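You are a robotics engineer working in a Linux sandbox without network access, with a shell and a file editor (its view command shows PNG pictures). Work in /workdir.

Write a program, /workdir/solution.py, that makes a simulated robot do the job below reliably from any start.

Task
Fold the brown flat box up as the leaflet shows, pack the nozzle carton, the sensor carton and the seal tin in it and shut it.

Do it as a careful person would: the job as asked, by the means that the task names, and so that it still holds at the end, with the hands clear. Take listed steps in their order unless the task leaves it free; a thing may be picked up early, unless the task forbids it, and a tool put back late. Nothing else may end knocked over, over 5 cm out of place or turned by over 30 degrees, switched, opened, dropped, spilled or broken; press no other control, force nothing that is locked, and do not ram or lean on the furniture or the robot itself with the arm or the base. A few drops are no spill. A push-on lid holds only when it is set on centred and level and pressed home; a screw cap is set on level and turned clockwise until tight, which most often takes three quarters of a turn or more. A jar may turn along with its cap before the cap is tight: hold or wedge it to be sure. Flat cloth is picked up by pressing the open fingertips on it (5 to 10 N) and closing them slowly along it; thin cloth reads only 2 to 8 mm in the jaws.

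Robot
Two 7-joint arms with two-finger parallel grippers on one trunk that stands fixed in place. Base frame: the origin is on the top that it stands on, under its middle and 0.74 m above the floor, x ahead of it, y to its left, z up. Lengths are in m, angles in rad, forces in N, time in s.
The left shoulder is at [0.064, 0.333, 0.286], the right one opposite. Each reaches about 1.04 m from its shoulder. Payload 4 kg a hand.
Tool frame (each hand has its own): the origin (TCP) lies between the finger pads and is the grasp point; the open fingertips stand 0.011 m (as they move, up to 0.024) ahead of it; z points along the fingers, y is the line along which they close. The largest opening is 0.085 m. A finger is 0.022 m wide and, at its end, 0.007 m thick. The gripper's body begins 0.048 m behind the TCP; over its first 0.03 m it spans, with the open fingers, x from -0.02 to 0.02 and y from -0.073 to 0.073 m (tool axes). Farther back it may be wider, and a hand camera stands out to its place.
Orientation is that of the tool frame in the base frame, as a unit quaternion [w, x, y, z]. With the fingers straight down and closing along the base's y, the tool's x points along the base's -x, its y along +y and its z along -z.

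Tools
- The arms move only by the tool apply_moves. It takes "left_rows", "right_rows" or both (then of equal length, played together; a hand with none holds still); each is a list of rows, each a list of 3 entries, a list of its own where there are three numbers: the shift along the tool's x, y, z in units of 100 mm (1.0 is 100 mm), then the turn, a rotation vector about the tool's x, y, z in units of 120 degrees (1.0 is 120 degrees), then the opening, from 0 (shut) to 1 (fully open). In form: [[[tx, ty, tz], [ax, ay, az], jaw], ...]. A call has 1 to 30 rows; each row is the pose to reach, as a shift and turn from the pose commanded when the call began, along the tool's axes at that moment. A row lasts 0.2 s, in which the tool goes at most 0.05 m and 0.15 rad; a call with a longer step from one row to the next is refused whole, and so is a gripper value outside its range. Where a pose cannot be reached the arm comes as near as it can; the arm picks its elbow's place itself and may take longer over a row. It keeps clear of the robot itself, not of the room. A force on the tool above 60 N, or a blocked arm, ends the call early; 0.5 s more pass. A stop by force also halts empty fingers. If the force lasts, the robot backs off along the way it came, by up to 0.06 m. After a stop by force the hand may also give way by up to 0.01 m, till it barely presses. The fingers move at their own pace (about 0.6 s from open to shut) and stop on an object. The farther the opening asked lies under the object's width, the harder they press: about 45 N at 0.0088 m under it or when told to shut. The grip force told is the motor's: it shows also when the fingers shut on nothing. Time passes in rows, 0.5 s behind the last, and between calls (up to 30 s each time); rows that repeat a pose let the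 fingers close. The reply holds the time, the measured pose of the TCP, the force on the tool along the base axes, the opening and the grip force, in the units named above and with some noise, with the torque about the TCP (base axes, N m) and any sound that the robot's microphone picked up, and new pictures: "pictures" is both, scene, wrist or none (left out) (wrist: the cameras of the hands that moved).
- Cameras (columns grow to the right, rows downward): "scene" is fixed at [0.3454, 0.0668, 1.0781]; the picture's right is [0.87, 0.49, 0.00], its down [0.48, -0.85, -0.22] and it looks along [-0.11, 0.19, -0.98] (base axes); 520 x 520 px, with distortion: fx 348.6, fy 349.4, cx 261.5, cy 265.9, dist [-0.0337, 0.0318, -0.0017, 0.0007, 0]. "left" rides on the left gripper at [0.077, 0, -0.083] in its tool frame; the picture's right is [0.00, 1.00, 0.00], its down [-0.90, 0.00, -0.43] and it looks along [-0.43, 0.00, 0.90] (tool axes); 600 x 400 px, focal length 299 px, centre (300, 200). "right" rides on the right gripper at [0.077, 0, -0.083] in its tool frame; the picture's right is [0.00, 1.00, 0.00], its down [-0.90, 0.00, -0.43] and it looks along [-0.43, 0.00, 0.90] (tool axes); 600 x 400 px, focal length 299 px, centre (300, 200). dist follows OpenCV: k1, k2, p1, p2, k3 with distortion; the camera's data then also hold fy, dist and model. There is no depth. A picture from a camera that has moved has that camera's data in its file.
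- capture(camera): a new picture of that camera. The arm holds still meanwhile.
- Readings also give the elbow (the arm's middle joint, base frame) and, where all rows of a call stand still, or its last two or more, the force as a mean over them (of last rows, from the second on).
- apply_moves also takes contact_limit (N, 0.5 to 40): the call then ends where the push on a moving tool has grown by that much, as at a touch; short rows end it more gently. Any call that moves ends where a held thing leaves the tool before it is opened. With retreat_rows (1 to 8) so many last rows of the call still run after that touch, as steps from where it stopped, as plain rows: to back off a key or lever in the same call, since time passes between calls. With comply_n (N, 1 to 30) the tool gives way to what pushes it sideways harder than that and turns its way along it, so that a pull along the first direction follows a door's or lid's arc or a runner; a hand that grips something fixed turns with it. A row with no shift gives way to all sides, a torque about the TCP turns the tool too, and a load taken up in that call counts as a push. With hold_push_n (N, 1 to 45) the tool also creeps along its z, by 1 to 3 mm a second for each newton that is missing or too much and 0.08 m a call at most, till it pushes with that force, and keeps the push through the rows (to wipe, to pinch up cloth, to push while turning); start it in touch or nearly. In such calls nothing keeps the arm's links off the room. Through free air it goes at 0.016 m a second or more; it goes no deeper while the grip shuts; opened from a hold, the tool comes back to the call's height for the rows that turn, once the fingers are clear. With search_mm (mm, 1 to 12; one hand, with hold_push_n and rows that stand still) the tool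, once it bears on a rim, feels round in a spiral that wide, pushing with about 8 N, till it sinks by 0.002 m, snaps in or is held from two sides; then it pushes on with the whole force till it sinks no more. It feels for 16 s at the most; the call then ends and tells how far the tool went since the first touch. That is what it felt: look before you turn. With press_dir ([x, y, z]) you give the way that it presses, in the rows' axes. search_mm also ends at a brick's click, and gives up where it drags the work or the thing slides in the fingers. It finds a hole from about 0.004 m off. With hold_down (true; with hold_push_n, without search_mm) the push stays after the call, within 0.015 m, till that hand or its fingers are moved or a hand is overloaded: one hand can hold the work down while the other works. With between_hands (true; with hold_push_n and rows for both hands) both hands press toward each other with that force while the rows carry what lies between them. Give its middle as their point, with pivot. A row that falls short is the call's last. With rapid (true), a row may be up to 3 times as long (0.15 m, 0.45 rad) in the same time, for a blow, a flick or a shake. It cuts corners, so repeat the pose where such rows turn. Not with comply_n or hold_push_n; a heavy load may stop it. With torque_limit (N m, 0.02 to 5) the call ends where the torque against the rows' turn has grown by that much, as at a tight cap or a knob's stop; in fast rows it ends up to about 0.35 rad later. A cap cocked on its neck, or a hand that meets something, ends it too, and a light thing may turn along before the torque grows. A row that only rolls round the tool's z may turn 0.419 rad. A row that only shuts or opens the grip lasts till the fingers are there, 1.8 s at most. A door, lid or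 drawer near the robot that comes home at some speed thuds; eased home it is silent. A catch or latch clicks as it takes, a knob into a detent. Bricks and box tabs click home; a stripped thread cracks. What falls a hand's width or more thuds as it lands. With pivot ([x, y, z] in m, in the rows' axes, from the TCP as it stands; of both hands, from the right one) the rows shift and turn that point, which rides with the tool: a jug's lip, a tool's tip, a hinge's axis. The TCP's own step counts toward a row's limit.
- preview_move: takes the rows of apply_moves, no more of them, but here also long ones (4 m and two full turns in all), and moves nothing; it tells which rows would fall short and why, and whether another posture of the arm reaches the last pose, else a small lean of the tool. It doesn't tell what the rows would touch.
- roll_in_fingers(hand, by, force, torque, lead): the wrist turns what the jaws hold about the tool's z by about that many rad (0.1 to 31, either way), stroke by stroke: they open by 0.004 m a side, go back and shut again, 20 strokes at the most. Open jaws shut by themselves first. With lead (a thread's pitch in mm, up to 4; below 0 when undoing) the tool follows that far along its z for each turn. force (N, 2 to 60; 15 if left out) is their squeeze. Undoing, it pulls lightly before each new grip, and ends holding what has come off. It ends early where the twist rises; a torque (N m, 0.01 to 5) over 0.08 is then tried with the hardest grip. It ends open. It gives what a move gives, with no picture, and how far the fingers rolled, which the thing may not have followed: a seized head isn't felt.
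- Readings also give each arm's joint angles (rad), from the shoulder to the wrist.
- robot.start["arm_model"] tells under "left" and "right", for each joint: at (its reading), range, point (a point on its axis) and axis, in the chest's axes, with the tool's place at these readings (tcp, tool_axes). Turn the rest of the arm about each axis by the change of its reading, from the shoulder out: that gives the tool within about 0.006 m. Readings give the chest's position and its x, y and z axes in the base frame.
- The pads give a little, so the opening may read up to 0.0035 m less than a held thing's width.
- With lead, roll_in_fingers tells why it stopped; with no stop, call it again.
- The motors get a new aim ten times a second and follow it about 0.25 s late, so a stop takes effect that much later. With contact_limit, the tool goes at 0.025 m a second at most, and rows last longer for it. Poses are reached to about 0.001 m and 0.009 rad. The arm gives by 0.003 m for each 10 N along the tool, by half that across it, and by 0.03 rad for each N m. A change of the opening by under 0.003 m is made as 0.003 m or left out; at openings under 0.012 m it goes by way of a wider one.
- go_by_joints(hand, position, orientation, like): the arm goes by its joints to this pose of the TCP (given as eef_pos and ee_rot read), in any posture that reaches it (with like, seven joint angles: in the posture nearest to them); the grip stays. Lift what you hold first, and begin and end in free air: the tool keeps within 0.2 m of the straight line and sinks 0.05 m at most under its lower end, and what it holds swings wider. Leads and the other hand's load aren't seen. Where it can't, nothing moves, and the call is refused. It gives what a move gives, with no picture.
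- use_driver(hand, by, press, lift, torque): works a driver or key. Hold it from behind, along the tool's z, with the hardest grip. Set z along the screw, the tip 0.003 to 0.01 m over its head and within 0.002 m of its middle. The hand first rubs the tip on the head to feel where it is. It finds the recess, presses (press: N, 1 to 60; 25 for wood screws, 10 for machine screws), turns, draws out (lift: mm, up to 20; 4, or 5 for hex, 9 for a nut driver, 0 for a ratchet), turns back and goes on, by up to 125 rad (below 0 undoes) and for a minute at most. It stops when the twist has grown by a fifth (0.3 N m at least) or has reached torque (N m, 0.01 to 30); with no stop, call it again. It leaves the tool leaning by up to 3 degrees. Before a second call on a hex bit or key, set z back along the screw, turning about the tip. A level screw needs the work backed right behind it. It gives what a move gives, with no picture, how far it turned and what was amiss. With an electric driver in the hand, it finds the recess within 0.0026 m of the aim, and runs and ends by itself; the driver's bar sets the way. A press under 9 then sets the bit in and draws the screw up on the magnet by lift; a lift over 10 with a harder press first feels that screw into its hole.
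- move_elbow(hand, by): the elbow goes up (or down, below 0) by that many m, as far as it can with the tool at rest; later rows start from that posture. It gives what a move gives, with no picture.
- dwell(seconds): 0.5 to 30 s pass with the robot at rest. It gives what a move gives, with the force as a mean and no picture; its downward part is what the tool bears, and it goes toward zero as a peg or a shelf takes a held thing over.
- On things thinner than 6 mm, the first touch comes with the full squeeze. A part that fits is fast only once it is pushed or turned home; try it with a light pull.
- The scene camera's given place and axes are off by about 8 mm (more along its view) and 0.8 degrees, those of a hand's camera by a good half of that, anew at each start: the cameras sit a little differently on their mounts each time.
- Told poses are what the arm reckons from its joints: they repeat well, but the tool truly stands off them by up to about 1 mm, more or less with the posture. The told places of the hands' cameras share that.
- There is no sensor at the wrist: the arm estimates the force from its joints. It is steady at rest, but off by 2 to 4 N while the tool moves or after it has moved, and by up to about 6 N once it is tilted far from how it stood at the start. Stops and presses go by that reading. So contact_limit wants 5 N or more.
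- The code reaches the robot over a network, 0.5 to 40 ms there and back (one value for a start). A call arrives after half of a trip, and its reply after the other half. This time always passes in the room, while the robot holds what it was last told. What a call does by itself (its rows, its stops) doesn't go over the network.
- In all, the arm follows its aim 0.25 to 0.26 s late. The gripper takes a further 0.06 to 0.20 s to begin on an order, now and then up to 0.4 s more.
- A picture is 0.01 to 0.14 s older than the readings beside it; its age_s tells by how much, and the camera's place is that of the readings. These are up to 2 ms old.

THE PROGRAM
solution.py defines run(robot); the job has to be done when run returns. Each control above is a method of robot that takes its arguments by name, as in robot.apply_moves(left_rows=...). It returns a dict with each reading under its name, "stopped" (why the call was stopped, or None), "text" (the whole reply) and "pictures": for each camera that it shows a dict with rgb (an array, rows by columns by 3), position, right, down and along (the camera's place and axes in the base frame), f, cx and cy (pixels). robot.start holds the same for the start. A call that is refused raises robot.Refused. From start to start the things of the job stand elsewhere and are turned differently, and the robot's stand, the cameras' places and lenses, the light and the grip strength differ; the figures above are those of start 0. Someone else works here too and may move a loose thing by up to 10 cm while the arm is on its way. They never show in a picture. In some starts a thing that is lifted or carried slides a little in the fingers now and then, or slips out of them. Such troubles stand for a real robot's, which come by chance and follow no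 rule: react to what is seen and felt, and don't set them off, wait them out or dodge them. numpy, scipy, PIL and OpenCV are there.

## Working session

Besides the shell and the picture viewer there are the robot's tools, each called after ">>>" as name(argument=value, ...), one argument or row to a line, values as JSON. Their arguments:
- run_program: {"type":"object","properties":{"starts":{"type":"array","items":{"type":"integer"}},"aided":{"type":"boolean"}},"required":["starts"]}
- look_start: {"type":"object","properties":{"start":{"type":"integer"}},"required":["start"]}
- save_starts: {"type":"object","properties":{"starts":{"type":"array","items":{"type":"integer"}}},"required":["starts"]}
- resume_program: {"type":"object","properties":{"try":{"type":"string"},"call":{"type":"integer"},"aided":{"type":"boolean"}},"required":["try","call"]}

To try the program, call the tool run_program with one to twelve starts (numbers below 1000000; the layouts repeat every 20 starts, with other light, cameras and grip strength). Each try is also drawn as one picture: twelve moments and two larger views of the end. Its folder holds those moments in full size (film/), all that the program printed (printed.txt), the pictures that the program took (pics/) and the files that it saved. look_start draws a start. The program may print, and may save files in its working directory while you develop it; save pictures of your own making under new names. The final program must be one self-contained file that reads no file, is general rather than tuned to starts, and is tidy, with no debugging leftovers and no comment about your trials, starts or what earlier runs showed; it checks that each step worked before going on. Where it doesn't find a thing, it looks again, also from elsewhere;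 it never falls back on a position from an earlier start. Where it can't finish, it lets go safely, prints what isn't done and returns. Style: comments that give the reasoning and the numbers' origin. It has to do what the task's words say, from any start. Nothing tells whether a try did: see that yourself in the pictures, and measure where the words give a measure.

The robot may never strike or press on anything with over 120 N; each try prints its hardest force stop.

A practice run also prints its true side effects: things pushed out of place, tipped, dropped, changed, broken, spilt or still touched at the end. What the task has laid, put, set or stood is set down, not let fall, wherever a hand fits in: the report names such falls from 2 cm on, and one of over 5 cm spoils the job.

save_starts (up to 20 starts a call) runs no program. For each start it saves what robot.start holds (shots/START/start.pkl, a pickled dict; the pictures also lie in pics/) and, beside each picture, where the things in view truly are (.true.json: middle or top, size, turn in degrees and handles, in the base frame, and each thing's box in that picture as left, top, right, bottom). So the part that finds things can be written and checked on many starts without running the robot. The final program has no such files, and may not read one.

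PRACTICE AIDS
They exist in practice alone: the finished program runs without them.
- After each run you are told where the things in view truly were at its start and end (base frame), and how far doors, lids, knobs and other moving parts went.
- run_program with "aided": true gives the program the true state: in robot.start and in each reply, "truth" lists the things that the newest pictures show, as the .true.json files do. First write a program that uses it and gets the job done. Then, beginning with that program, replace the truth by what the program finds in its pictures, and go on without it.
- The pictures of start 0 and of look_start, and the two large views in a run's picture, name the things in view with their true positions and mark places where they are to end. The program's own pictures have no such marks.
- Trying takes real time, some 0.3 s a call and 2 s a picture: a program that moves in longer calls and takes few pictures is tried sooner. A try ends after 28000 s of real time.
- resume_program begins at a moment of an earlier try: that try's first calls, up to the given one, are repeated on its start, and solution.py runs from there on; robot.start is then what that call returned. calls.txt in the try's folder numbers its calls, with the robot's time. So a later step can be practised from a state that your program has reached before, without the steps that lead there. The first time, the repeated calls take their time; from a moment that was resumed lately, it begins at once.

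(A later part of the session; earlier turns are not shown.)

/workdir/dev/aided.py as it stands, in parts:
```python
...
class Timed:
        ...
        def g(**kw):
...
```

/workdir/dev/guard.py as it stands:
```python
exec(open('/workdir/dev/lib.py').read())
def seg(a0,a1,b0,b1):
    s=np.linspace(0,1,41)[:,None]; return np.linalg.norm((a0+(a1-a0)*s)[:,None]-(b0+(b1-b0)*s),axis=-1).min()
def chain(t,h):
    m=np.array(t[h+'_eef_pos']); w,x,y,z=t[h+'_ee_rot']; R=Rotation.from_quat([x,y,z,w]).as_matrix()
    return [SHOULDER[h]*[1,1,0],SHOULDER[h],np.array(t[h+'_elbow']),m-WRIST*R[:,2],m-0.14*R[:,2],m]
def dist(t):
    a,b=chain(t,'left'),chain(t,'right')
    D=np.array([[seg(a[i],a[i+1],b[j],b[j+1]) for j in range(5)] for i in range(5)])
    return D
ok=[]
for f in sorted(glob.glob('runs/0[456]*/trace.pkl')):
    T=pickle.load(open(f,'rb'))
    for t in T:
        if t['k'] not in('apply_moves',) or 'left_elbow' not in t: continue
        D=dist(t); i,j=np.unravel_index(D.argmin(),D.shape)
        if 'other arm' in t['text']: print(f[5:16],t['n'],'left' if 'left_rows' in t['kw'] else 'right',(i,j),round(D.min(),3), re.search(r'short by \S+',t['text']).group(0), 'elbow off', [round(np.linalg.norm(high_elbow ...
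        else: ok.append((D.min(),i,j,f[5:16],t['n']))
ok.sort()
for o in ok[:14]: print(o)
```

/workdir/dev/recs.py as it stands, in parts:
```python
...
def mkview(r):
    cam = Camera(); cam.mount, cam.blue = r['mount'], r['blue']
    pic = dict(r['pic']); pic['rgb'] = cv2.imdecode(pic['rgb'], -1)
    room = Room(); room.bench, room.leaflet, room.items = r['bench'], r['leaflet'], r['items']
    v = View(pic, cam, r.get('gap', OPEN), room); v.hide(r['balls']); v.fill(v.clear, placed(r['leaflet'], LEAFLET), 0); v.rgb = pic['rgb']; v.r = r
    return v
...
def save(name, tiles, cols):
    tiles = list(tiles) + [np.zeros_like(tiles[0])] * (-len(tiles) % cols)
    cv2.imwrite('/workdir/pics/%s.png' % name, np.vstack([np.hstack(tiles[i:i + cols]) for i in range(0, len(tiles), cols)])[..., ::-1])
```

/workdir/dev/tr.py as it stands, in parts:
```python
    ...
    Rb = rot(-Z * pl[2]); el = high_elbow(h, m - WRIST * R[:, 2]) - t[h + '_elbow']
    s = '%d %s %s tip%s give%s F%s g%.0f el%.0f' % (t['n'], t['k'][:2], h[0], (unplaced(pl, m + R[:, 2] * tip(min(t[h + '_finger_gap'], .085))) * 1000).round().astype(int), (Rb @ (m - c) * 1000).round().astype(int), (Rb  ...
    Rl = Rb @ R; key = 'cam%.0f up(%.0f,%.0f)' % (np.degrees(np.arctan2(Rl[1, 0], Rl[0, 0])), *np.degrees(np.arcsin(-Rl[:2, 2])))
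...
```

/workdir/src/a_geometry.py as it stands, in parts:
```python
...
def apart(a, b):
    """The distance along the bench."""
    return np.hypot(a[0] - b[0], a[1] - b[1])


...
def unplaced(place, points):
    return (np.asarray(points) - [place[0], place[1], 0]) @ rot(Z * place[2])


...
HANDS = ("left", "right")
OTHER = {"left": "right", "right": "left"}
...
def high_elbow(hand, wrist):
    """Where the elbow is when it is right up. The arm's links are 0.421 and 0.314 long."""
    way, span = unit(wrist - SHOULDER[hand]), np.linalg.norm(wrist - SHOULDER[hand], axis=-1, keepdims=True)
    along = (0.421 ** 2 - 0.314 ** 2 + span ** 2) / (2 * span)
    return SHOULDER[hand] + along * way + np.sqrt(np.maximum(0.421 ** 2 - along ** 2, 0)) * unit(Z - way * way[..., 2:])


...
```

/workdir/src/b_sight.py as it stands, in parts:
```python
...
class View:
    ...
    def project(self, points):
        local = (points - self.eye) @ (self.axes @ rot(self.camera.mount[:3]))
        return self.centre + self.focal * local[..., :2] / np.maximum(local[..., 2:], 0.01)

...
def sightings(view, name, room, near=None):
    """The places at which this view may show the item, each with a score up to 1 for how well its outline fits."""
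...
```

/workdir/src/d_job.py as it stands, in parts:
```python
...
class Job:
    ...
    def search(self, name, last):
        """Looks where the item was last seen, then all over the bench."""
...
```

```bash
cd /workdir; sed -n 441,690p src/c_plan.py
```

```text
            # The robot's own guard keeps the flange 0.125 from the other upper arm.
            flanges = placed(place, (self.work.wrists[j, -1:] + self.work.tcps[j, -1:]) / 2)
            upper_arm = to_segment(flanges, SHOULDER[other], high_elbow(other, placed(place, self.hold.wrists[k, 0]))) - 0.13
            margin = np.minimum.reduce([self.apart[np.ix_(j, k)], forearms, uncrossed, upper_arm, np.minimum(work[j, None], hold[k])])
            score = np.where(margin > 0, margin - self.cost[np.ix_(j, k)], -1)
            a, b = np.unravel_index(np.argmax(score), score.shape)
            if score[a, b] > best.score:
                best = Plan(score[a, b], hand, self.work.strokes[j[a]], self.hold.strokes[k[b]], self, (j[a], k[b]))
        return best

    def distrust(self, plan):
        """A stroke that has failed is next tried in another variant, if there is one."""
        self.cost[plan.choice[0]] += 0.006
        self.cost[:, plan.choice[1]] += 0.006


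BASE = (-0.072, 0.072), (-0.066, 0.066)  # where fingertips are well on the base
LID = (-0.068, 0.068), (0.145, 0.27)
SIDES = ("side+", "side-")
UPRIGHTS = ("upright+", "upright-")
EARS = ("front ear+", "front ear-", "back ear+", "back ear-")
FRONT_EDGES = ("front+", "front-")
WINGS = ("wing+", "wing-")
WALLS_UP = dict.fromkeys(SIDES, 86)
EARS_IN = {**WALLS_UP, **dict.fromkeys(EARS, 85)}
TRAY = {**EARS_IN, **dict.fromkeys(SIDES + EARS[:2], 90), **ROLLED}
READY = {**TRAY, **dict.fromkeys(WINGS, 93), "flap": 60}


def outcomes(name):
    """Where a step leaves the panels that it moves: if it works, and if it fails half way."""
    if name in SIDES:
        return [{name: 84, "front ear" + name[-1]: -40, "back ear" + name[-1]: -40}]
    if name in EARS + WINGS:
        return [{name: 94}]
    if name in ("inner", "seat"):
        return [ROLLED, {"front": 50, "top": 40, "inner": 50}]
    return {"front": [{"front": 23}], "flap": [{"flap": 63}], "back": [{"back": 22}],
            "lid": [{"back": 88, "lid": 92, "flap": 88}, {"back": 48, "lid": 42, "flap": 55}]}.get(name, [])


def ears_at(folds):
    return raised(np.vstack([card_points({**WALLS_UP, **dict.fromkeys(EARS, fold)}) for fold in folds]))


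@lru_cache(None)
def fold_for(name, flat=True):
    """The fold that brings this panel up, whichever of its fellows stand already."""
    outward = PANELS[name].outward if name in PANELS else None
    edge = outward if flat else None
    if name in SIDES:
        strokes = flap_strokes(name, WALL, (0, -0.03, 0.03, -0.06, 0.06), 162, flat)
        holding = holds(*BASE, swept(WALLS_UP, name, range(15, 165, 15)))
        return Fold(strokes, holding, swept({}, name, range(15, 165, 15)), edge)
    if name in EARS:
        card = np.vstack([swept(EARS_IN, name, range(0, 180, 15)), ears_at(range(-45, 110, 25))])
        holding = holds(BASE[0], sorted(outward[1] * np.array([0.06, -0.18])), card, 6)
        # Folding the side wall over has bent the ear outward, to about -43 degrees.
        return Fold(ear_strokes(name, -55 if flat else 3), holding, swept(WALLS_UP, name, (-30, 0, 30, 60)))
    if name in FRONT_EDGES:
        card = swept(EARS_IN, "front", range(15, 75, 10))
        return Fold(front_strokes(SIGN[name[-1]]), holds(*BASE, np.vstack([card, ears_at([103])]), 5), card, SIGN[name[-1]] * X, 0.125)
    if name == "back":
        return Fold(back_strokes(), wall_holds(), swept(READY, "back", range(0, 70, 8)))
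    if name == "lid":
        strokes = pushes(np.zeros(3), Y, (0, -0.035, 0.035), sum(LID_STAGES, []), [1], (0, 12, -12, 22, -22, 30, -30))
        return Fold(strokes, wall_holds(), swept(READY, "back", range(20, 95, 8)))
    if name == "flap":
        # The flap must stay springy: its push on the front wall is all that keeps the lid shut.
        strokes = flap_strokes(name, 0.0406, (0, -0.025, 0.025, -0.05, 0.05), 118, flat)
    else:
        strokes = flap_strokes(name, 0.0413, (0.014, -0.012, 0.04), 164, flat)
    holding = holds(*LID, swept(READY, name, range(15, 180, 15)))
    return Fold(strokes, holding, swept(TRAY, name, range(15, 105, 15)), edge)


@lru_cache(None)
def roll_for(front, top, inner):
    card = np.vstack([swept(EARS_IN, "front", range(30, 105, 15)), swept({**EARS_IN, "front": 90}, "top", range(30, 180, 30))])
    return Fold(roll_strokes(front, top, inner), holds(BASE[0], (0, 0.115), np.vstack([card, ears_at([103])]), 5), card)


@lru_cache(None)
def seats(pinching):
    """Shut fingers pressed on the wall top, to click its tabs into the base; if need be, after another pinch."""
    track = [(-0.0705, 0.11, 0.055, 0.045), *STRADDLE, *PINCH_HOME] if pinching else []
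    track += [(-0.0775, RIM + 0.06, 0.0, 0.045), (-0.0775, RIM + 0.006, 0.0, 0.015), (-0.0775, RIM - 0.005, 0.0, 0.003)]
    return Variants(jaw_strokes((0, -0.03, 0.03), track))


@lru_cache(None)
def drags():
    """The flat blank has nothing to grip. It follows fingertips pressed on it with about 9 N, by 0.6 of their way."""
    strokes = holds((-0.05, 0.05), (-0.045, 0.045), Z[None] * 9, 3)
    return Variants([Stroke(ways[:2] + [(ways[2][0] + Z * (PRESS - 0.004), HOLD_GAP, 0.004)], R, cost) for ways, R, cost in strokes])


@lru_cache(None)
def pinches(name):
    """Grips on a standing side wall, which set it upright, and by which the box is slid."""
    strokes = []
    for spot, side, lean in product((0, -0.04, 0.04), (1, -1), (0, 15, -15, 30, -30)):
        R = downward(Y * side, lean)
        p = np.array([SIGN[name[-1]] * 0.0865, spot, 0.026 + PAD * abs(R[2, 0])]) - tip(0) * R[:, 2]
        strokes.append(Stroke([(p + Z * 0.06, 0.04, 0.045), (p, 0.04, 0.012)], R, 0.0002 * abs(lean) + 0.05 * abs(spot)))
    return Variants(strokes)


def between(a, b, fraction):
    return np.array(a) + fraction * np.array([b[0] - a[0], b[1] - a[1], wrap(b[2] - a[2])])


def standing(angles):
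    return [side for side in SIDES if angles[side] > 60]


class Slides:
    """The places to which the box can be slid from start, on a lattice, and the shortest ways there."""
    SCALE = np.array([1, 1, 0.2])  # a turn moves the blank's far parts by about 0.2 m a radian

    def __init__(self, angles, start, room):
        self.square = np.round(start[2] / np.pi) * np.pi
        points, sides = card_points(angles), standing(angles)
        yaws = self.square + rad(np.arange(-56, 57, 7)) if sides else [start[2]]
        lattice = product(np.arange(0.02, 0.31, 0.015), np.arange(-0.3, 0.31, 0.025), yaws)
        places = np.array([start, *lattice])
        # The blank's middle of mass stays well on the bench.
        margin = np.array([min(room.card_margin(points, place), room.on_bench(placed(place, points.mean(axis=0))) - 0.035)
                           for place in places])
        # The box may begin in a tight spot; it may then stay as tight while it leaves.
        near = np.linalg.norm((places - start) * self.SCALE, axis=1) < 0.06
        able = margin > np.where(near, min(margin[0] - 0.001, 0.005), 0.005)
        self.places, self.margin = places[able], margin[able]
        self.in_way = [{name for name in room.items if room.item_distance(placed(place, points), name).min() < 0.006}
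                       for place in self.places]
        self.in_way[0] = set()
        options = list(product(HANDS, [pinches(side) for side in sides] or [drags()]))
        self.strokes = [(hand, stroke) for hand, variants in options for stroke in variants.strokes]
        self.cost = np.concatenate([variants.cost for _, variants in options])
        self.grips = np.array([np.concatenate([variants.margins(hand, place, room) for hand, variants in options])
                               for place in self.places])
        i, j = cKDTree(self.places * self.SCALE).query_pairs(0.04, output_type="ndarray").T
        held = ((self.grips[i] > 0.002) & (self.grips[j] > 0.002)).any(axis=1)
        i, j = i[held], j[held]
        toll = 1 + 100 * np.maximum(0.015 - self.margin, 0) + 3 * np.array([len(names) for names in self.in_way])
        length = np.linalg.norm((self.places[i] - self.places[j]) * self.SCALE, axis=1) * (toll[i] + toll[j]) / 2
        graph = coo_matrix((length + 1e-6, (i, j)), shape=(len(toll),) * 2)
        self.length, self.previous = dijkstra(graph, directed=False, indices=0, return_predecessors=True)

    def way(self, end):
        way = [end]
        while way[0]:
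            way.insert(0, self.previous[way[0]])
        return way

    def plan(self, way, longest):
        """The grip that takes the box farthest along the way, and the places that it passes."""
        margins = np.minimum.accumulate(self.grips[way])
        gone = np.linalg.norm((self.places[way] - self.places[0]) * self.SCALE, axis=1)
        count = np.sum((margins.max(axis=1) > 0.002) & (np.maximum.accumulate(gone) < longest))
        score = np.where(margins[count - 1] > 0.002, margins[count - 1] - self.cost, -1)
        return Plan(score.max(), *self.strokes[score.argmax()]), self.places[way[:count]]


# Where the items go, in the box's frame: a finger's room apart, clear of the wings, which come down
# along the side walls, and of the flap, which swings in behind the front wall.
SLOTS = {"nozzle carton": (-0.031, -0.009), "sensor carton": (-0.014, 0.047), "seal tin": (0.043, -0.010)}
# The steep leans reach in under the own shoulder. Beyond 43 toward the camera, that would meet the bench.
GRIP_LEANS = (0, 8, -8, 17, -17, 30, -30, 43, -43, -55)


@lru_cache(None)
def grips(name, slack, floor):
    """The jaws round an item's width, open by slack more, with their ends just over the floor that it lies on."""
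    width = ITEMS[name][1]
    strokes = []
    for roll, lean in product(range(0, 360, 30 if name == "seal tin" else 180), GRIP_LEANS):
        R = downward(heading(rad(roll)), lean)
        p = Z * (floor + 0.004 + PAD * abs(R[2, 0])) - tip(width) * R[:, 2]
        ways = [(p + Z * 0.08, width + slack, 0.045), (p + Z * 0.03, width + slack, 0.02), (p, width + slack, 0.008)]
        strokes.append(Stroke(ways, R, 0.0002 * abs(lean)))
    return Variants(strokes)


Carry = namedtuple("Carry", "score hand take put target choice", defaults=[None] * 5)


def plan_carry(name, target, room, box, angles, contents=(), hands=HANDS):
    """The hand and the grips to take an item and to set it down at target; the lean has to be the same in both."""
    tops = [placed(place, item_corners(other, 0.01)) for other, place in contents if other != name]
    card = cKDTree(placed(box, np.vstack([raised(card_points(angles)), Z * 9] + tops)))
    others = [other for other in room.items if other != name]
    ends = [(grips(name, slack, floor_at(box, angles, place)), place) for slack, place in ((0.02, room.items[name]), (0.008, target))]
    best = Carry(-1)
    for hand in hands:
        scores = []
        for variants, place in ends:
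            margin = variants.margins(hand, place, room, others, card)
            scores.append(np.where(margin > 0, margin - variants.cost, -1).reshape(-1, len(GRIP_LEANS)))
        worse = np.minimum(*(score.max(axis=0) for score in scores)) - [0.005 * room.failed[name, hand, lean] for lean in GRIP_LEANS]
        lean = worse.argmax()
        if worse[lean] > best.score:
            take, put = (variants.strokes[score[:, lean].argmax() * len(GRIP_LEANS) + lean] for (variants, _), score in zip(ends, scores))
            best = Carry(worse[lean], hand, take, put, np.array(target), (name, hand, GRIP_LEANS[lean]))
    return best


def floor_at(box, angles, place):
    x, y, _ = unplaced(box, [place[0], place[1], 0])
    return CARD if abs(x) < 0.0865 and -0.0815 < y < (0.28 if angles.get("back", 0) < 10 else 0.0815) else 0.0


LENS = np.array([0.077, 0, -0.083])
LENS_AXES = np.array([[0, 1, 0], [-0.9, 0, -0.43], [-0.43, 0, 0.9]])  # right, down and along, in the tool's axes


def plan_view(hand, points, room, rolls=(0, 40, -40, 80, -80), apart_from=None):
    """A score and a pose at travel height from which the hand's camera shows the most of these points, the most squarely."""
    middle = (points.min(axis=0) + points.max(axis=0)) / 2
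    points = points[::len(points) // 60 + 1]
    out = middle - SHOULDER[hand]
    bearing = np.clip(np.arctan2(out[1], out[0]), -0.6, 0.6)
    p = (grid((-0.16, 0.17), (-0.16, 0.17), 0.04, HIGH) + middle * [1, 1, 0]).reshape(-1, 3)
    best = -np.inf, None, None
    for roll, lean in product(rolls, (0, 15, -12)):
        R = downward(heading(bearing + rad(roll)), lean)
        eye, wrist = p + R @ LENS, p - WRIST * R[:, 2]
        rays = points - eye[:, None]
        right, down, along = np.moveaxis(rays @ R @ LENS_AXES.T, -1, 0)
        shown = (np.abs(right) < 0.95 * along) & (down > -0.63 * along) & (down < 0.13 * along)
        shown &= room.robot_distance(points - rays * np.linspace(0.1, 0.8, 5)[:, None, None, None]).min(axis=0) > 0
        score = shown.mean(axis=1) - 0.6 * np.linalg.norm((eye - middle)[:, :2], axis=1) - 0.0004 * abs(roll)
        if apart_from is not None:
            score += 1.5 * np.minimum(np.linalg.norm(eye - apart_from, axis=1), 0.15)
        balls = tool_balls(OPEN)
        clear = (room.hand_distance(p[:, None] + balls[:, :3] @ R.T) - balls[:, 3]).min(axis=1)
        reach = reach_margin(hand, wrist, R[:, 0])
        off_other = np.linalg.norm((wrist - SHOULDER[OTHER[hand]])[:, :2], axis=1) > 0.22
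        score[(clear < 0.015) | (reach < -0.01) | ~off_other | (np.linalg.norm(wrist - SHOULDER[hand], axis=1) > 0.7)] = -np.inf
        if score.max() > best[0]:
            best = score.max(), p[score.argmax()], R
    return best
```

```bash
cd /workdir; cat dev/aided.py | head -120; ls runs/070_start24; sed -n '350,366p' runs/070_start24/calls.txt | cut -c1-260; tail -30 runs/070_start24/printed.txt | cut -c1-330
```

```text
import time
T0 = time.time()
def log(*a): print(*a, flush=True)
np.set_printoptions(precision=4, suppress=True, linewidth=200)
NAMES = {'right side': 'side+', 'left side': 'side-', 'right front ear': 'front ear+', 'left front ear': 'front ear-', 'right back ear': 'back ear+', 'left back ear': 'back ear-',
         'front wall': 'front', 'wall top': 'top', 'inner wall': 'inner', 'back wall': 'back', 'lid': 'lid', 'right lid wing': 'wing+', 'left lid wing': 'wing-', 'lid flap': 'flap'}
def read_truth(rep, loud=False):
    place, angles, items, leaflet = None, {}, {}, None
    T = {t['name'].replace('brown flat box', 'box').replace('box ', ''): t for t in rep.get('truth') or []}
    for n, t in T.items():
        if n in NAMES: angles[NAMES[n]] = t['now']
        if n in ITEMS: items[n] = np.array([*t['centre'][:2], rad(t['yaw'])])
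        if n == 'leaflet':
            a = rad(t['yaw'] + 90); leaflet = np.array([*(np.array(t['centre'][:2]) - 0.0965 * heading(a)[:2]), a])
    if 'box' in T:
        t = T['box']; A = [np.zeros(2)]; B = [np.array(t['centre'][:2])]
        fr = panel_frames(angles)
        for n, k in NAMES.items():
            if n in T and (PANELS[k].parent == 'base' or PANELS[k].parent in angles and k in ('lid', 'top') or (k in ('flap', 'wing+', 'wing-') and 'lid' in angles and 'back' in angles)):
                R, s = fr[k]; A.append((R @ PANELS[k].crease + s)[:2]); B.append(np.array(T[n]['pivot'][:2]))
        A, B = np.array(A), np.array(B); yaw = rad(t['yaw'])
        if len(A) > 2:
            a, b = A - A.mean(0), B - B.mean(0)
            yaw += np.clip(wrap(np.arctan2((a[:, 0] * b[:, 1] - a[:, 1] * b[:, 0]).sum(), (a * b).sum()) - yaw), -rad(0.5), rad(0.5))
        c = B.mean(0) - (rot(Z * yaw)[:2, :2] @ A.mean(0))
        place = np.array([*c, yaw])
        if t.get('tilt'): angles['base'] = t['tilt']
        else: angles['base'] = 0
    return place, angles, items, leaflet
def fmt(angles): return ' '.join('%s=%.0f' % (k.replace(' ', '_'), v) for k, v in sorted(angles.items()) if abs(v) > 1.5)

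def view_pose(eye, target, camera_side):
    along = unit(np.asarray(target, float) - eye)
    down = -np.asarray(camera_side, float); down = unit(down - along * (down @ along))
    a = rad(13); Ct = np.column_stack([[0, 1, 0], [-np.cos(a), 0, -np.sin(a)], [-np.sin(a), 0, np.cos(a)]])
    R = np.column_stack([np.cross(down, along), down, along]) @ Ct.T
    return np.asarray(eye) - R @ np.array([0.077, 0, -0.083]), R

class Timed:
    def __init__(s, r): s.r = r; s.start = r.start; s.Refused = r.Refused; s.t = r.start['time']; s.n = 0; s.loud = False; s.heard = ''; s.trace = []
    def __getattr__(s, k):
        f = getattr(s.r, k)
        def g(**kw):
            if k == 'apply_moves' and s.job.arms.ROWS < 30: kw['pictures'] = s.job.PICS
            t = time.time(); rep = f(**kw); s.n += 1
            s.trace.append(dict(n=s.n, k=k, tag=s.job.tag, place=s.job.place, kw=kw, cmd=({h: s.job.arms.p[h].copy() for h in HANDS}, {h: s.job.arms.R[h].copy() for h in HANDS}),
                                truth=read_truth(rep, False) if rep.get('pictures') else None, **{a: b for a, b in rep.items() if a not in ('pictures', 'truth')}))
            rows = kw.get('left_rows') or kw.get('right_rows') or []
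            h = 'left' if 'left_rows' in kw else 'right'
            if s.loud and 'time' in rep:
                log('      #%d' % s.n, k, h if rows else '', len(rows), 'sim %.1f real %.1f' % (rep['time'] - s.t, time.time() - t), rep.get(h + '_eef_pos') if rows else '', rep.get(h + '_contact_force') if rows else '', rep.get(h + '_finger_gap') if rows else '')
            for line in rep['text'].split('\n'):
                if 'heard' in line: s.heard += ' ' + line[line.index('heard'):][:40]
                elif k != 'move_elbow' and ('out of reach' in line or 'stopped' in line) and 'left the tool' not in line and not ('contact_limit' in kw and 'passed its' not in line): log('   !! #%d' % s.n, line[:130].replace('out of reach, approached as far as the arm can', ''))
            s.last = rep
            s.t = rep.get('time', s.t)
            return rep
        return g


import pickle
def short(angles): return ' '.join('%s=%.0f' % (k.replace('front ', 'f').replace('back ', 'b').replace('ear', 'e').replace('side', 's').replace('wing', 'w'), v) for k, v in angles.items())
class Aided(Job):
    PICS = 'both'
    def __init__(self, robot):
        super().__init__(robot); robot.job = self; self.wrap_follow(); self.records = []; self.true = dict(self.angles); self.tag = ''
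    TRACE = (); STEP = 4
    def wrap_follow(self):
        follow = self.arms.follow
        def traced(hand, ways, R, **options):
            if R is not None and len(ways) > 3 and any(t in self.tag for t in self.TRACE): self.arms.ROWS = self.STEP
            try: return follow(hand, ways, R, **options)
            finally: self.arms.ROWS = 30
        self.arms.follow = traced
    def view(self, hand):
        view = super().view(hand); rep = self.robot.last
        view.truth = read_truth(rep)
        pic = dict(rep['pictures'][hand]); pic['rgb'] = cv2.imencode('.png', pic['rgb'])[1]
        view.record = dict(n=self.robot.n, hand=hand, pic=pic, truth=view.truth, balls=self.arms.balls(OTHER[hand]), tag=self.tag, gap=self.arms.gap[hand],
                           mount=self.cameras[hand].mount.copy(), blue=self.cameras[hand].blue.copy(), leaflet=self.room.leaflet, bench=self.room.bench,
                           place=None if self.place is None else self.place.copy(), angles=dict(self.angles), items=dict(self.room.items), packed=dict(self.packed), seated=self.seated)
        self.records.append(view.record)
        return view
    def survey(self):
        super().survey()
        log('survey t=%.0f' % self.arms.reading['time'], (self.place * [1000, 1000, 57.3]).round(), list(self.room.items))
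    def box_views(self, after):
        self.views = super().box_views(after); return self.views
    def sight(self, name, views, near=None):
        p = super().sight(name, views, near)
        for v in views:
            if name in v.truth[2]:
                if p is None:
                    if len(views) != 2: self.doing += ' MISSED-' + name[:4]
                    break
                d = p - v.truth[2][name]; d[2] = 0 if name == 'seal tin' else wrap(2 * d[2]) / 2
                if np.hypot(*d[:2]) > (0.005 if len(views) == 1 else 0.014): self.doing += ' OFF-%s%s/%d' % (name[:4], (d * [1000, 1000, 57.3]).round().astype(int), len(views))
                break
        return p
    def look(self):
        self.tag = 'look'; before = dict(self.true); guess = self.place; first = len(self.records)
        super().look()
        place = None; seen = {}
        for v in self.views:
            v.record['moving'] = [self.busy] if self.busy else []; seen.update(v.truth[1])
            if v.truth[0] is not None: place = v.truth[0]
        self.true.update(seen); note = ''
        if len(self.records) - first > 2: note += ' views%d' % (len(self.records) - first)
        if place is not None:
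            d = self.place - place; d[2] = wrap(d[2])
            if np.hypot(*d[:2]) > 0.003 or abs(d[2]) > 0.015: note += ' PLACE%s' % (d * [1000, 1000, 57.3]).round().astype(int)
        shut = self.angles['back'] + self.angles['lid'] > 160
        wrong = {k: self.angles[k] for k, v in seen.items() if abs(self.angles[k] - v) > (7 if v > 30 else 15) and not (self.angles['front'] > 80 and 'front ear' in k) and not (shut and k not in ('back', 'lid'))}
        if wrong: note += ' SEEN ' + short(wrong)
        d = (self.place - guess) * [1000, 1000, 57.3]
        if np.abs(d).max() > 6: note += ' moved%s' % d.round().astype(int)
        log(re.sub(r'\s+', ' ', ' '.join(['#%d' % self.robot.n, self.doing.replace('front ', 'f').replace('back ', 'b'), short({k: v for k, v in self.true.items() if abs(v - before[k]) > 3.5}), note + self.robot.heard])).replace('[ ', '[')); self.tag = self.doing = self.robot.heard = ''
    doing = ''
calls.txt
film
film.png
pics
printed.txt
records.pkl
solution.py
trace.pkl
350 749.0 s capture
351 752.9 s apply_moves
352 756.0 s apply_moves
353 756.0 s capture
354 763.4 s apply_moves
355 769.9 s apply_moves
356 773.7 s apply_moves
357 775.1 s apply_moves
358 780.7 s dwell
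359 783.0 s apply_moves
360 786.0 s apply_moves
361 787.0 s apply_moves
362 787.7 s apply_moves
363 788.9 s apply_moves
364 789.6 s apply_moves
365 790.7 s apply_moves
366 791.5 s apply_moves
Looking again: the left hand did not reach its pose.
   !! #372 left hand : row 1 (row 1: the arm would meet the other arm; short by 0.015 m and 0.0
Looking again: the left hand did not reach its pose.
   !! #374 left hand : row 1 (row 1: the arm would meet the other arm; short by 0.015 m and 0.0
Looking again: the left hand did not reach its pose.
   !! #376 left hand : row 1 (row 1: the arm would meet the other arm; short by 0.015 m and 0.0
Looking again: the left hand did not reach its pose.
   !! #378 left hand : row 1 (row 1: the arm would meet the other arm; short by 0.015 m and 0.0
Looking again: the left hand did not reach its pose.
   !! #380 left hand : row 1 (row 1: the arm would meet the other arm; short by 0.015 m and 0.0
Looking again: the left hand did not reach its pose.
   !! #382 left hand : row 1 (row 1: the arm would meet the other arm; short by 0.015 m and 0.0
Looking again: the left hand did not reach its pose.
   !! #384 left hand : row 1 (row 1: the arm would meet the other arm; short by 0.015 m and 0.0
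Looking again: the left hand did not reach its pose.
   !! #386 left hand : row 1 (row 1: the arm would meet the other arm; short by 0.015 m and 0.0
Looking again: the left hand did not reach its pose.
   !! #388 left hand : row 1 (row 1: the arm would meet the other arm; short by 0.015 m and 0.0
Looking again: the left hand did not reach its pose.
   !! #390 left hand : row 1 (row 1: the arm would meet the other arm; short by 0.015 m and 0.0
Looking again: the left hand did not reach its pose.
   !! #392 left hand : row 1 (row 1: the arm would meet the other arm; short by 0.015 m and 0.0
Looking again: the left hand did not reach its pose.
   !! #394 left hand : row 1 (row 1: the arm would meet the other arm; short by 0.015 m and 0.0
Looking again: the left hand did not reach its pose.
   !! #396 left hand : row 1 (row 1: the arm would meet the other arm; short by 0.015 m and 0.0
Looking again: the left hand did not reach its pose.
   !! #398 left hand : row 1 (row 1: the arm would meet the other arm; short by 0.015 m and 0.0
Looking again: the left hand did not reach its pose.
GAVE UP too much has gone wrong [['inner'], ['seat'], ['wing+', 'wing-', 'flap'], ['nozzle carton'], ['sensor carton'], ['seal tin'], ['back'], ['lid']]
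```

```bash
cd /workdir; cat dev/guard2.py; cat dev/resume.py; cat dev/lib.py; cat mk.sh
```

```text
exec(open('/workdir/dev/guard.py').read().split('ok=[]')[0])
near = []
for f in sorted(glob.glob('runs/063_*/trace.pkl')):
    T=pickle.load(open(f,'rb')); shown = 0; last = ''
    for t in T:
        if t['k'] != 'apply_moves': continue
        h = 'left' if 'left_rows' in t['kw'] else 'right'; o = OTHER[h]
        D = dist(t); D = D if h == 'left' else D.T
        if 'out of reach' in t['text']:
            shown = shown + 1 if t['tag'] == last else 0; last = t['tag']
            if shown > 1: continue
            i,j=np.unravel_index(D.argmin(),D.shape)
            print(f[14:16], t['n'], t['tag'], h[0], 'own', (np.array(chain(t,h))[[2,3,5]]*100).round().astype(int).tolist(), 'other', (np.array(chain(t,o))[[2,3]]*100).round().astype(int).tolist(), 'flange-base/upper %.0f %.0f' % tuple(D[3,:2]*1000), 'hand %.0f %.0f' % tuple(D[4,:2]*1000), 'fore %.0f %.0f' % tuple(D[2,1:3]*1000), 'q1 %.2f' % t[h+'_joint angles'][0])
        else: near.append([D[3,0], D[3,1], D[4,0], D[4,1], D[2,1], D[2,2], D[3,2], D[3,3]])
print((np.sort(near, axis=0)[:4] * 1000).round().astype(int).T.tolist())
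def resumed(robot, run, call):
    timed = Timed.__new__(Timed); robot_start = robot.dwell(seconds=0.5)
    timed.__dict__.update(r=robot, start=robot_start, Refused=robot.Refused, t=robot_start['time'], n=call + 1, loud=False, heard='', trace=[])
    job = Aided(timed)
    R = pickle.load(open('/workdir/runs/%s/records.pkl' % run, 'rb'))
    for r in R:
        job.cameras[r['hand']].mount, job.cameras[r['hand']].blue = r['mount'], r['blue']
    r = [r for r in R if r['n'] > call][0]
    job.room.leaflet, job.room.bench, job.room.items, job.packed = r['leaflet'], r['bench'], r['items'], r['packed']
    job.place, job.angles, job.true = r['place'], dict(r['angles']), dict(r['angles']); job.seated = r.get('seated', False)
    return job
def show(job, a, names):
    T = job.robot.trace; h = 'left'
    for i, t in enumerate(T):
        if t['n'] < a or not t['truth'] or t['k'] != 'apply_moves': continue
        h = 'left' if 'left_rows' in t['kw'] else 'right'
        m = np.array(t[h + '_eef_pos']); pl = t['place']; w, x, y, z = t[h + '_ee_rot']; R = Rotation.from_quat([x, y, z, w]).as_matrix()
        c = T[i + 1]['cmd'][0][h] if i + 1 < len(T) else m; Rb = rot(-Z * pl[2]); p, ang = t['truth'][:2]
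        s = '%d tip%s give%s g%.0f ' % (t['n'], (unplaced(pl, m + R[:, 2] * tip(min(t[h + '_finger_gap'], .085))) * 1000).round().astype(int), (Rb @ (m - c) * 1000).round().astype(int), t[h + '_finger_gap'] * 1000)
        s += ' '.join('%.0f' % ang[n] if n in ang else '?' for n in names)
        if p is not None:
            d = np.array([*(unplaced(pl, [p[0], p[1], 0])[:2] * 1000), np.degrees(wrap(p[2] - pl[2]))])
            if np.abs(d).max() > 1.5: s += ' box%s' % d.round().astype(int)
        log(re.sub(r'\s+', ' ', s).replace('[ ', '['))
import pickle, sys, glob, time
for f in ('a_geometry','b_sight','c_plan'): exec(open(f'/workdir/src/{f}.py').read())
class Job: pass
exec(open('/workdir/dev/aided.py').read())
#!/bin/sh
cd /workdir && cat src/a_geometry.py src/b_sight.py src/c_plan.py src/d_job.py dev/aided.py "$@" > solution.py
```

```bash
cd /workdir; sed -n '121,220p' dev/aided.py; cat dev/guard.py; cat > dev/guard3.py <<'EOF'
exec(open('/workdir/dev/guard.py').read().split('ok=[]')[0])
near = []
for f in sorted(glob.glob('runs/%s_*/trace.pkl' % sys.argv[1])):
    T=pickle.load(open(f,'rb')); last = None
    for t in T:
        if t['k'] != 'apply_moves': continue
        h = 'left' if 'left_rows' in t['kw'] else 'right'; o = OTHER[h]
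        D = dist(t); D = D if h == 'left' else D.T
        if 'out of reach' in t['text']:
            p = np.array(t[h + '_eef_pos'])
            if last is not None and np.linalg.norm(p - last) < 0.01: continue
            last = p
            why = re.search(r'\(row \d+: ([^;]*); short by ([\d.]+)', t['text'])
            print(f[14:16], t['n'], t['tag'], h[0], why and why.groups(), 'own', (np.array(chain(t,h))[[2,3,5]]*100).round().astype(int).tolist(), 'other', (np.array(chain(t,o))[[2,3]]*100).round().astype(int).tolist(), 'flange-base/upper %.0f %.0f' % tuple(D[3,:2]*1000), 'hand %.0f %.0f' % tuple(D[4,:2]*1000), 'fore %.0f %.0f' % tuple(D[2,1:3]*1000), 'q1 %.2f' % t[h+'_joint angles'][0])
        else: near.append([D[3,0], D[3,1], D[4,0], D[4,1], D[2,1], D[2,2], D[3,2], D[3,3]])
print((np.sort(near, axis=0)[:4] * 1000).round().astype(int).T.tolist())
EOF
python dev/guard3.py 070
```

```text
    def confirm(self, view):
        view.record['tag'] = 'confirm'; place = view.truth[0]; guess = self.place
        super().confirm(view)
        d = (self.place - guess) * [1000, 1000, 57.3]
        if np.abs(d).max() > 4: self.doing += ' shift%s' % d.round().astype(int)
        if place is not None and apart(place, self.place) > 0.0035: self.doing += ' CONFIRM%s' % ((self.place - place)[:2] * 1000).round().astype(int)
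    def set_upright(self, plan):
        self.doing = 'upright'; super().set_upright(plan)
    def fold(self, name, plan):
        self.doing = '%s(%s%.0f)' % (name, plan.hand[0], plan.score * 1000); self.tag = name; super().fold(name, plan)
    def seat(self, plan):
        self.doing = 'seat'; super().seat(plan)
    def slide(self, slides, way):
        self.doing = 'slide%s' % (slides.places[way[-1]] * [1000, 1000, 57.3]).round().astype(int); super().slide(slides, way)
    def carry(self, name, plan):
        self.doing += '%s(%s%.0f)' % (name[:4].upper(), plan.hand[0], plan.score * 1000); self.tag = 'carry'; return super().carry(name, plan)
    def save(self):
        pickle.dump(self.records, open('records.pkl', 'wb')); pickle.dump(self.robot.trace, open('trace.pkl', 'wb'))

def run(robot):
    job = Aided(Timed(robot))
    try:
        job.work(); log('DONE t=%.0f' % job.arms.reading['time'])
    except GiveUp as reason:
        log('GAVE UP', reason, job.due())
    finally:
        job.save()
exec(open('/workdir/dev/lib.py').read())
def seg(a0,a1,b0,b1):
    s=np.linspace(0,1,41)[:,None]; return np.linalg.norm((a0+(a1-a0)*s)[:,None]-(b0+(b1-b0)*s),axis=-1).min()
def chain(t,h):
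    m=np.array(t[h+'_eef_pos']); w,x,y,z=t[h+'_ee_rot']; R=Rotation.from_quat([x,y,z,w]).as_matrix()
    return [SHOULDER[h]*[1,1,0],SHOULDER[h],np.array(t[h+'_elbow']),m-WRIST*R[:,2],m-0.14*R[:,2],m]
def dist(t):
    a,b=chain(t,'left'),chain(t,'right')
    D=np.array([[seg(a[i],a[i+1],b[j],b[j+1]) for j in range(5)] for i in range(5)])
    return D
ok=[]
for f in sorted(glob.glob('runs/0[456]*/trace.pkl')):
    T=pickle.load(open(f,'rb'))
    for t in T:
        if t['k'] not in('apply_moves',) or 'left_elbow' not in t: continue
        D=dist(t); i,j=np.unravel_index(D.argmin(),D.shape)
        if 'other arm' in t['text']: print(f[5:16],t['n'],'left' if 'left_rows' in t['kw'] else 'right',(i,j),round(D.min(),3), re.search(r'short by \S+',t['text']).group(0), 'elbow off', [round(np.linalg.norm(high_elbow(h,chain(t,h)[3])-t[h+'_elbow']),3) for h in HANDS])
        else: ok.append((D.min(),i,j,f[5:16],t['n']))
ok.sort()
for o in ok[:14]: print(o)
24 360 inner l ('the arm would meet the other arm', '0.01') own [[-5, 19, 67], [13, -5, 58], [13, -5, 27]] other [[20, -14, 63], [25, -16, 33]] flange-base/upper 314 115 hand 287 182 fore 115 112 q1 2.29
28 528 carry r ('the arm would meet the other arm', '0.037') own [[10, -12, 65], [22, 17, 59], [16, 31, 32]] other [[6, 34, 71], [24, 58, 63]] flange-base/upper 217 153 hand 105 100 fore 231 262 q1 1.40
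29 637 carry r ('the arm would meet the other arm', '0.022') own [[14, -9, 62], [14, 21, 53], [11, 23, 23]] other [[6, 34, 71], [25, 57, 63]] flange-base/upper 146 124 hand 106 113 fore 148 230 q1 1.27
31 618 carry l ('the arm would meet the other arm', '0.037') own [[6, 11, 65], [-3, -18, 61], [5, -22, 32]] other [[6, -34, 71], [26, -57, 63]] flange-base/upper 214 137 hand 112 108 fore 179 203 q1 1.58
[[136, 137, 137, 137], [113, 116, 116, 116], [102, 103, 103, 103], [100, 100, 102, 104], [113, 116, 116, 116], [113, 113, 113, 113], [113, 113, 113, 113], [111, 112, 113, 116]]
```

```bash
cd /workdir; cat > /tmp/e.py <<'EOF'
exec(open('/workdir/dev/guard.py').read().split('ok=[]')[0])
T=pickle.load(open('runs/070_start24/trace.pkl','rb'))
for t in T:
    if 338 <= t['n'] <= 360 and 'left_elbow' in t:
        s = '%d %s %s' % (t['n'], t['k'][:6], 'L' if 'left_rows' in t['kw'] or t['kw'].get('hand') == 'left' else 'R')
        for h in HANDS:
            c = chain(t, h); s += ' | tcp%s wr%s el%s astray %.0f q1 %.1f' % (*[(c[i] * 100).round().astype(int) for i in (5, 3, 2)], 100 * np.linalg.norm(high_elbow(h, c[3]) - c[2]), t[h + '_joint angles'][0])
        print(re.sub(r'\s+', ' ', s), t['text'][:70].replace('\n', ' ') if t['k'] == 'move_elbow' else '')
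# how astray are elbows in general while low
A = []
for f in sorted(glob.glob('runs/070_*/trace.pkl')):
    for t in pickle.load(open(f,'rb')):
        if 'left_elbow' in t:
            for h in HANDS:
                c = chain(t, h)
                if c[5][2] < 0.15: A.append(np.linalg.norm(high_elbow(h, c[3]) - c[2]))
print(np.percentile(A, [50, 75, 90, 95, 99, 100]))
EOF
python /tmp/e.py
```

```text
338 apply_ L | tcp[37 31 32] wr[37 31 63] el[ 7 34 71] astray 2 q1 1.3 | tcp[16 -8 2] wr[11 -4 33] el[ 11 -10 64] astray 1 q1 1.4 
339 apply_ R | tcp[37 31 32] wr[37 31 63] el[ 6 35 71] astray 2 q1 1.3 | tcp[16 -8 4] wr[11 -4 35] el[ 11 -13 65] astray 2 q1 1.3 
340 apply_ R | tcp[37 31 32] wr[37 31 63] el[ 6 35 71] astray 2 q1 1.3 | tcp[16 -8 32] wr[11 -4 62] el[ 6 -34 71] astray 0 q1 1.1 
341 apply_ R | tcp[37 31 32] wr[37 31 63] el[ 6 35 71] astray 2 q1 1.3 | tcp[ 13 -11 32] wr[ 7 -11 62] el[ 3 -41 70] astray 2 q1 1.2 
343 apply_ R | tcp[37 31 32] wr[37 31 63] el[ 6 35 71] astray 2 q1 1.3 | tcp[ 20 -15 32] wr[ 16 -13 63] el[ 4 -41 70] astray 2 q1 1.3 
344 apply_ R | tcp[37 31 32] wr[37 31 63] el[ 6 35 71] astray 2 q1 1.3 | tcp[ 25 -21 32] wr[ 24 -20 63] el[ 3 -42 70] astray 6 q1 1.2 
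345 move_e R | tcp[37 31 32] wr[37 31 63] el[ 6 35 71] astray 2 q1 1.3 | tcp[ 25 -21 32] wr[ 24 -20 63] el[ 3 -42 70] astray 6 q1 1.2 time: 742.9 left_eef_pos: [0.3689, 0.3131, 0.3192] left_ee_rot: [0.001
346 apply_ R | tcp[37 31 32] wr[37 31 63] el[ 6 35 71] astray 2 q1 1.3 | tcp[ 29 -23 32] wr[ 29 -23 63] el[ 6 -43 70] astray 9 q1 1.4 
347 move_e R | tcp[37 31 32] wr[37 31 63] el[ 6 35 71] astray 2 q1 1.3 | tcp[ 29 -23 32] wr[ 29 -23 63] el[ 4 -41 70] astray 7 q1 1.2 time: 745.0 left_eef_pos: [0.3689, 0.3131, 0.3192] left_ee_rot: [0.001
349 apply_ R | tcp[37 31 32] wr[37 31 63] el[ 6 35 71] astray 2 q1 1.3 | tcp[ 21 -21 32] wr[ 25 -15 62] el[ 5 -39 70] astray 4 q1 1.3 
351 apply_ R | tcp[37 31 32] wr[37 31 63] el[ 6 35 71] astray 2 q1 1.3 | tcp[ 21 -21 2] wr[ 25 -16 33] el[ 20 -14 63] astray 5 q1 1.0 
352 apply_ L | tcp[12 6 32] wr[12 6 63] el[ 7 36 70] astray 2 q1 1.7 | tcp[ 21 -21 2] wr[ 25 -16 33] el[ 20 -14 63] astray 5 q1 1.0 
354 apply_ L | tcp[13 -2 11] wr[13 -2 42] el[ 6 16 67] astray 4 q1 1.6 | tcp[ 21 -21 2] wr[ 25 -16 33] el[ 20 -14 63] astray 5 q1 1.0 
355 apply_ L | tcp[13 -7 6] wr[13 -6 37] el[ 6 9 63] astray 4 q1 1.6 | tcp[ 21 -21 2] wr[ 25 -16 33] el[ 20 -14 63] astray 5 q1 1.0 
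356 apply_ L | tcp[13 -5 3] wr[13 -5 34] el[ 7 8 62] astray 4 q1 1.5 | tcp[ 21 -21 2] wr[ 25 -16 33] el[ 20 -14 63] astray 5 q1 1.0 
357 apply_ L | tcp[13 -5 3] wr[13 -5 34] el[ 7 8 62] astray 4 q1 1.5 | tcp[ 21 -21 2] wr[ 25 -16 33] el[ 20 -14 63] astray 5 q1 1.0 
358 dwell R | tcp[13 -5 3] wr[13 -5 34] el[ 7 8 62] astray 4 q1 1.5 | tcp[ 21 -21 2] wr[ 25 -16 33] el[ 20 -14 63] astray 5 q1 1.0 
359 apply_ L | tcp[13 -5 13] wr[13 -5 44] el[ 5 15 67] astray 4 q1 1.6 | tcp[ 21 -21 2] wr[ 25 -16 33] el[ 20 -14 63] astray 5 q1 1.0 
360 apply_ L | tcp[13 -5 27] wr[13 -5 58] el[-5 19 67] astray 14 q1 2.3 | tcp[ 21 -21 2] wr[ 25 -16 33] el[ 20 -14 63] astray 5 q1 1.0 
[0.0309 0.0526 0.0669 0.0787 0.1112 0.3133]
```

```bash
cd /workdir; cat > dev/slips.py <<'EOF'
exec(open('/workdir/dev/lib.py').read())
for f in sorted(sum((glob.glob('runs/%s_*/trace.pkl' % a) for a in sys.argv[1:]), [])):
    T=pickle.load(open(f,'rb')); grips = 0; out = []
    for i, t in enumerate(T):
        if t['k'] != 'apply_moves' or t['tag'] != 'carry': continue
        h = 'left' if 'left_rows' in t['kw'] else 'right'
        if len(t['kw'][h + '_rows']) == 1 and t[h + '_finger_force'] > 20 and t[h + '_finger_gap'] > 0.03: grips += 1; g = t; 
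        if t['stopped'] and 'left the tool' in t['stopped'] or 'thud' in t['text']:
            p = np.array(t[h + '_eef_pos']); q = np.array(g[h + '_eef_pos'])
            out.append('#%d grip%d w%.0f dt%.1f z%.0f went%.0f box%s%s' % (t['n'], grips, g[h + '_finger_gap'] * 1000, t['time'] - g['time'], p[2] * 1000, apart(p, q) * 1000, (unplaced(t['place'], p)[:2] * 1000).round().astype(int), ' thud' * ('thud' in t['text'])))
    print(f[5:16], 'grips', grips, re.sub(r'\s+', ' ', ' | '.join(out)))
EOF
python dev/slips.py 063 070; grep -n "Looking again\|GAVE" runs/070_start28/printed.txt | cut -c1-200 | tail -12; ls runs/070_start28/film runs/070_start28/pics | tail -30
```

```text
063_start10 grips 9 #553 grip3 w44 dt1.4 z82 went1 box[ 19 -568]
063_start11 grips 3 #521 grip1 w51 dt1.3 z106 went1 box[ -37 -173]
063_start12 grips 4 
063_start17 grips 0 
063_start3/ grips 8 #536 grip1 w45 dt1.2 z77 went1 box[251 53]
063_start4/ grips 0 
063_start5/ grips 11 
063_start6/ grips 0 
063_start7/ grips 8 
063_start8/ grips 0 
070_start24 grips 2 
070_start26 grips 10 #418 grip1 w44 dt3.3 z111 went95 box[ -53 -233] | #451 grip2 w44 dt6.4 z111 went168 box[-47 -94]
070_start27 grips 0 
070_start28 grips 1 #598 grip1 w44 dt3.2 z111 went91 box[ 45 -83]
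070_start29 grips 7 
070_start31 grips 2 
070_start34 grips 0 
070_start37 grips 6 
070_start38 grips 4 
070_start39 grips 1 
42:Looking again: the nozzle carton is not in sight.
44:Looking again: the nozzle carton is not in sight.
46:Looking again: the nozzle carton is not in sight.
48:Looking again: the nozzle carton is not in sight.
50:Looking again: the nozzle carton is not in sight.
52:Looking again: the nozzle carton is not in sight.
54:Looking again: the nozzle carton is not in sight.
56:Looking again: the nozzle carton is not in sight.
58:Looking again: the nozzle carton is not in sight.
60:Looking again: the nozzle carton is not in sight.
62:Looking again: the nozzle carton is not in sight.
63:GAVE UP too much has gone wrong [['nozzle carton'], ['sensor carton'], ['seal tin'], ['back'], ['lid']]
944_left.json
944_left.png
946_left.json
946_left.png
949_right.json
949_right.png
952_right.json
952_right.png
958_right.json
958_right.png
960_right.json
960_right.png
964_right.json
964_right.png
969_right.json
969_right.png
976_right.json
976_right.png
980_left.json
980_left.png
983_left.json
983_left.png
989_left.json
989_left.png
991_left.json
991_left.png
994_right.json
994_right.png
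997_right.json
997_right.png
```

```bash
cd /workdir; cat > /tmp/e.py <<'EOF'
exec(open('/workdir/dev/recs.py').read())
R = pickle.load(open('runs/070_start28/records.pkl', 'rb'))
tiles = []
for r in R:
    if 598 < r['n'] < 660 and 'nozzle carton' in r['truth'][2]:
        v = mkview(r); u = v.project(np.array([0.222, 0.249, 0.038]))
        if 60 < u[0] < 540 and 40 < u[1] < 300:
            u = np.clip(u.astype(int), [80, 80], [520, 320]); tiles.append(cv2.resize(v.rgb[u[1] - 80:u[1] + 80, u[0] - 80:u[0] + 80], None, fx=2, fy=2)); print(r['n'], r['truth'][2]['nozzle carton'], r['place'], sightings(v, 'nozzle carton', v.room))
save('m12', tiles[:8], 4)
import json
d = json.load(open(sorted(glob.glob('/workdir/shots/0/pics/*scene.true.json'))[0])); print([t for t in (d if isinstance(d, list) else d.get('things', d)) if 'nozzle' in str(t)])
EOF
python /tmp/e.py
```

```text
605 [0.222  0.249  1.5359] [0.2601 0.1505 3.141 ] [(0.08054426312446594, array([0.4054, 0.093 , 1.4137])), (0.13809454441070557, array([ 0.3988, -0.0936,  1.6755])), (0.07263965904712677, array([0.3863, 0.0338, 0.    ]))]
608 [0.222  0.249  1.5359] [0.2601 0.1505 3.141 ] [(0.22252868115901947, array([ 0.3946, -0.0521,  1.6755])), (0.1265013962984085, array([0.3851, 0.0274, 3.0369]))]
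611 [0.222  0.249  1.5359] [0.2631 0.144  3.1369] [(0.17298318445682526, array([0.3956, 0.11  , 1.3614]))]
616 [0.222  0.249  1.5359] [0.2631 0.144  3.1369] []
619 [0.222  0.249  1.5359] [0.2631 0.144  3.1369] [(0.06416134536266327, array([0.4027, 0.101 , 1.5708])), (0.30957508087158203, array([0.3824, 0.0259, 3.0892]))]
625 [0.222  0.249  1.5359] [0.2631 0.144  3.1369] [(0.24924629926681519, array([0.4058, 0.1082, 1.4137])), (0.3322879672050476, array([0.3786, 0.0176, 2.8274]))]
627 [0.222  0.249  1.5359] [0.2631 0.144  3.1369] [(0.44677725434303284, array([-0.0506, -0.0868,  0.1571]))]
639 [0.222  0.249  1.5359] [0.2631 0.144  3.1369] [(0.41113799810409546, array([0.4087, 0.1169, 1.4137])), (0.36102813482284546, array([0.382 , 0.0177, 2.9845]))]
645 [0.222  0.249  1.5359] [0.2631 0.144  3.1369] [(0.11992751061916351, array([0.3986, 0.1007, 1.7279])), (0.1322624236345291, array([ 0.3989, -0.0874,  1.6755])), (0.06510189175605774, array([0.384 , 0.0227, 3.0369]))]
649 [0.222  0.249  1.5359] [0.2631 0.144  3.1369] [(0.12274760007858276, array([0.3925, 0.1036, 1.9373])), (0.20408038794994354, array([ 0.394 , -0.0441,  1.6755])), (0.11591079086065292, array([0.3854, 0.0283, 3.0369]))]
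655 [0.222  0.249  1.5359] [0.2631 0.1442 3.1367] [(0.14168605208396912, array([0.4089, 0.1038, 2.8274])), (0.15898679196834564, array([0.3714, 0.0266, 1.3614]))]
659 [0.222  0.249  1.5359] [0.2631 0.1442 3.1367] []
[{'name': 'nozzle carton', 'centre': [0.138, -0.198, 0.01], 'size': [0.075, 0.044, 0.02], 'yaw': -15.0, 'tilt': 0, 'foot_top_z': [0.0, 0.02], 'box': [147, 369, 176, 398]}]
```

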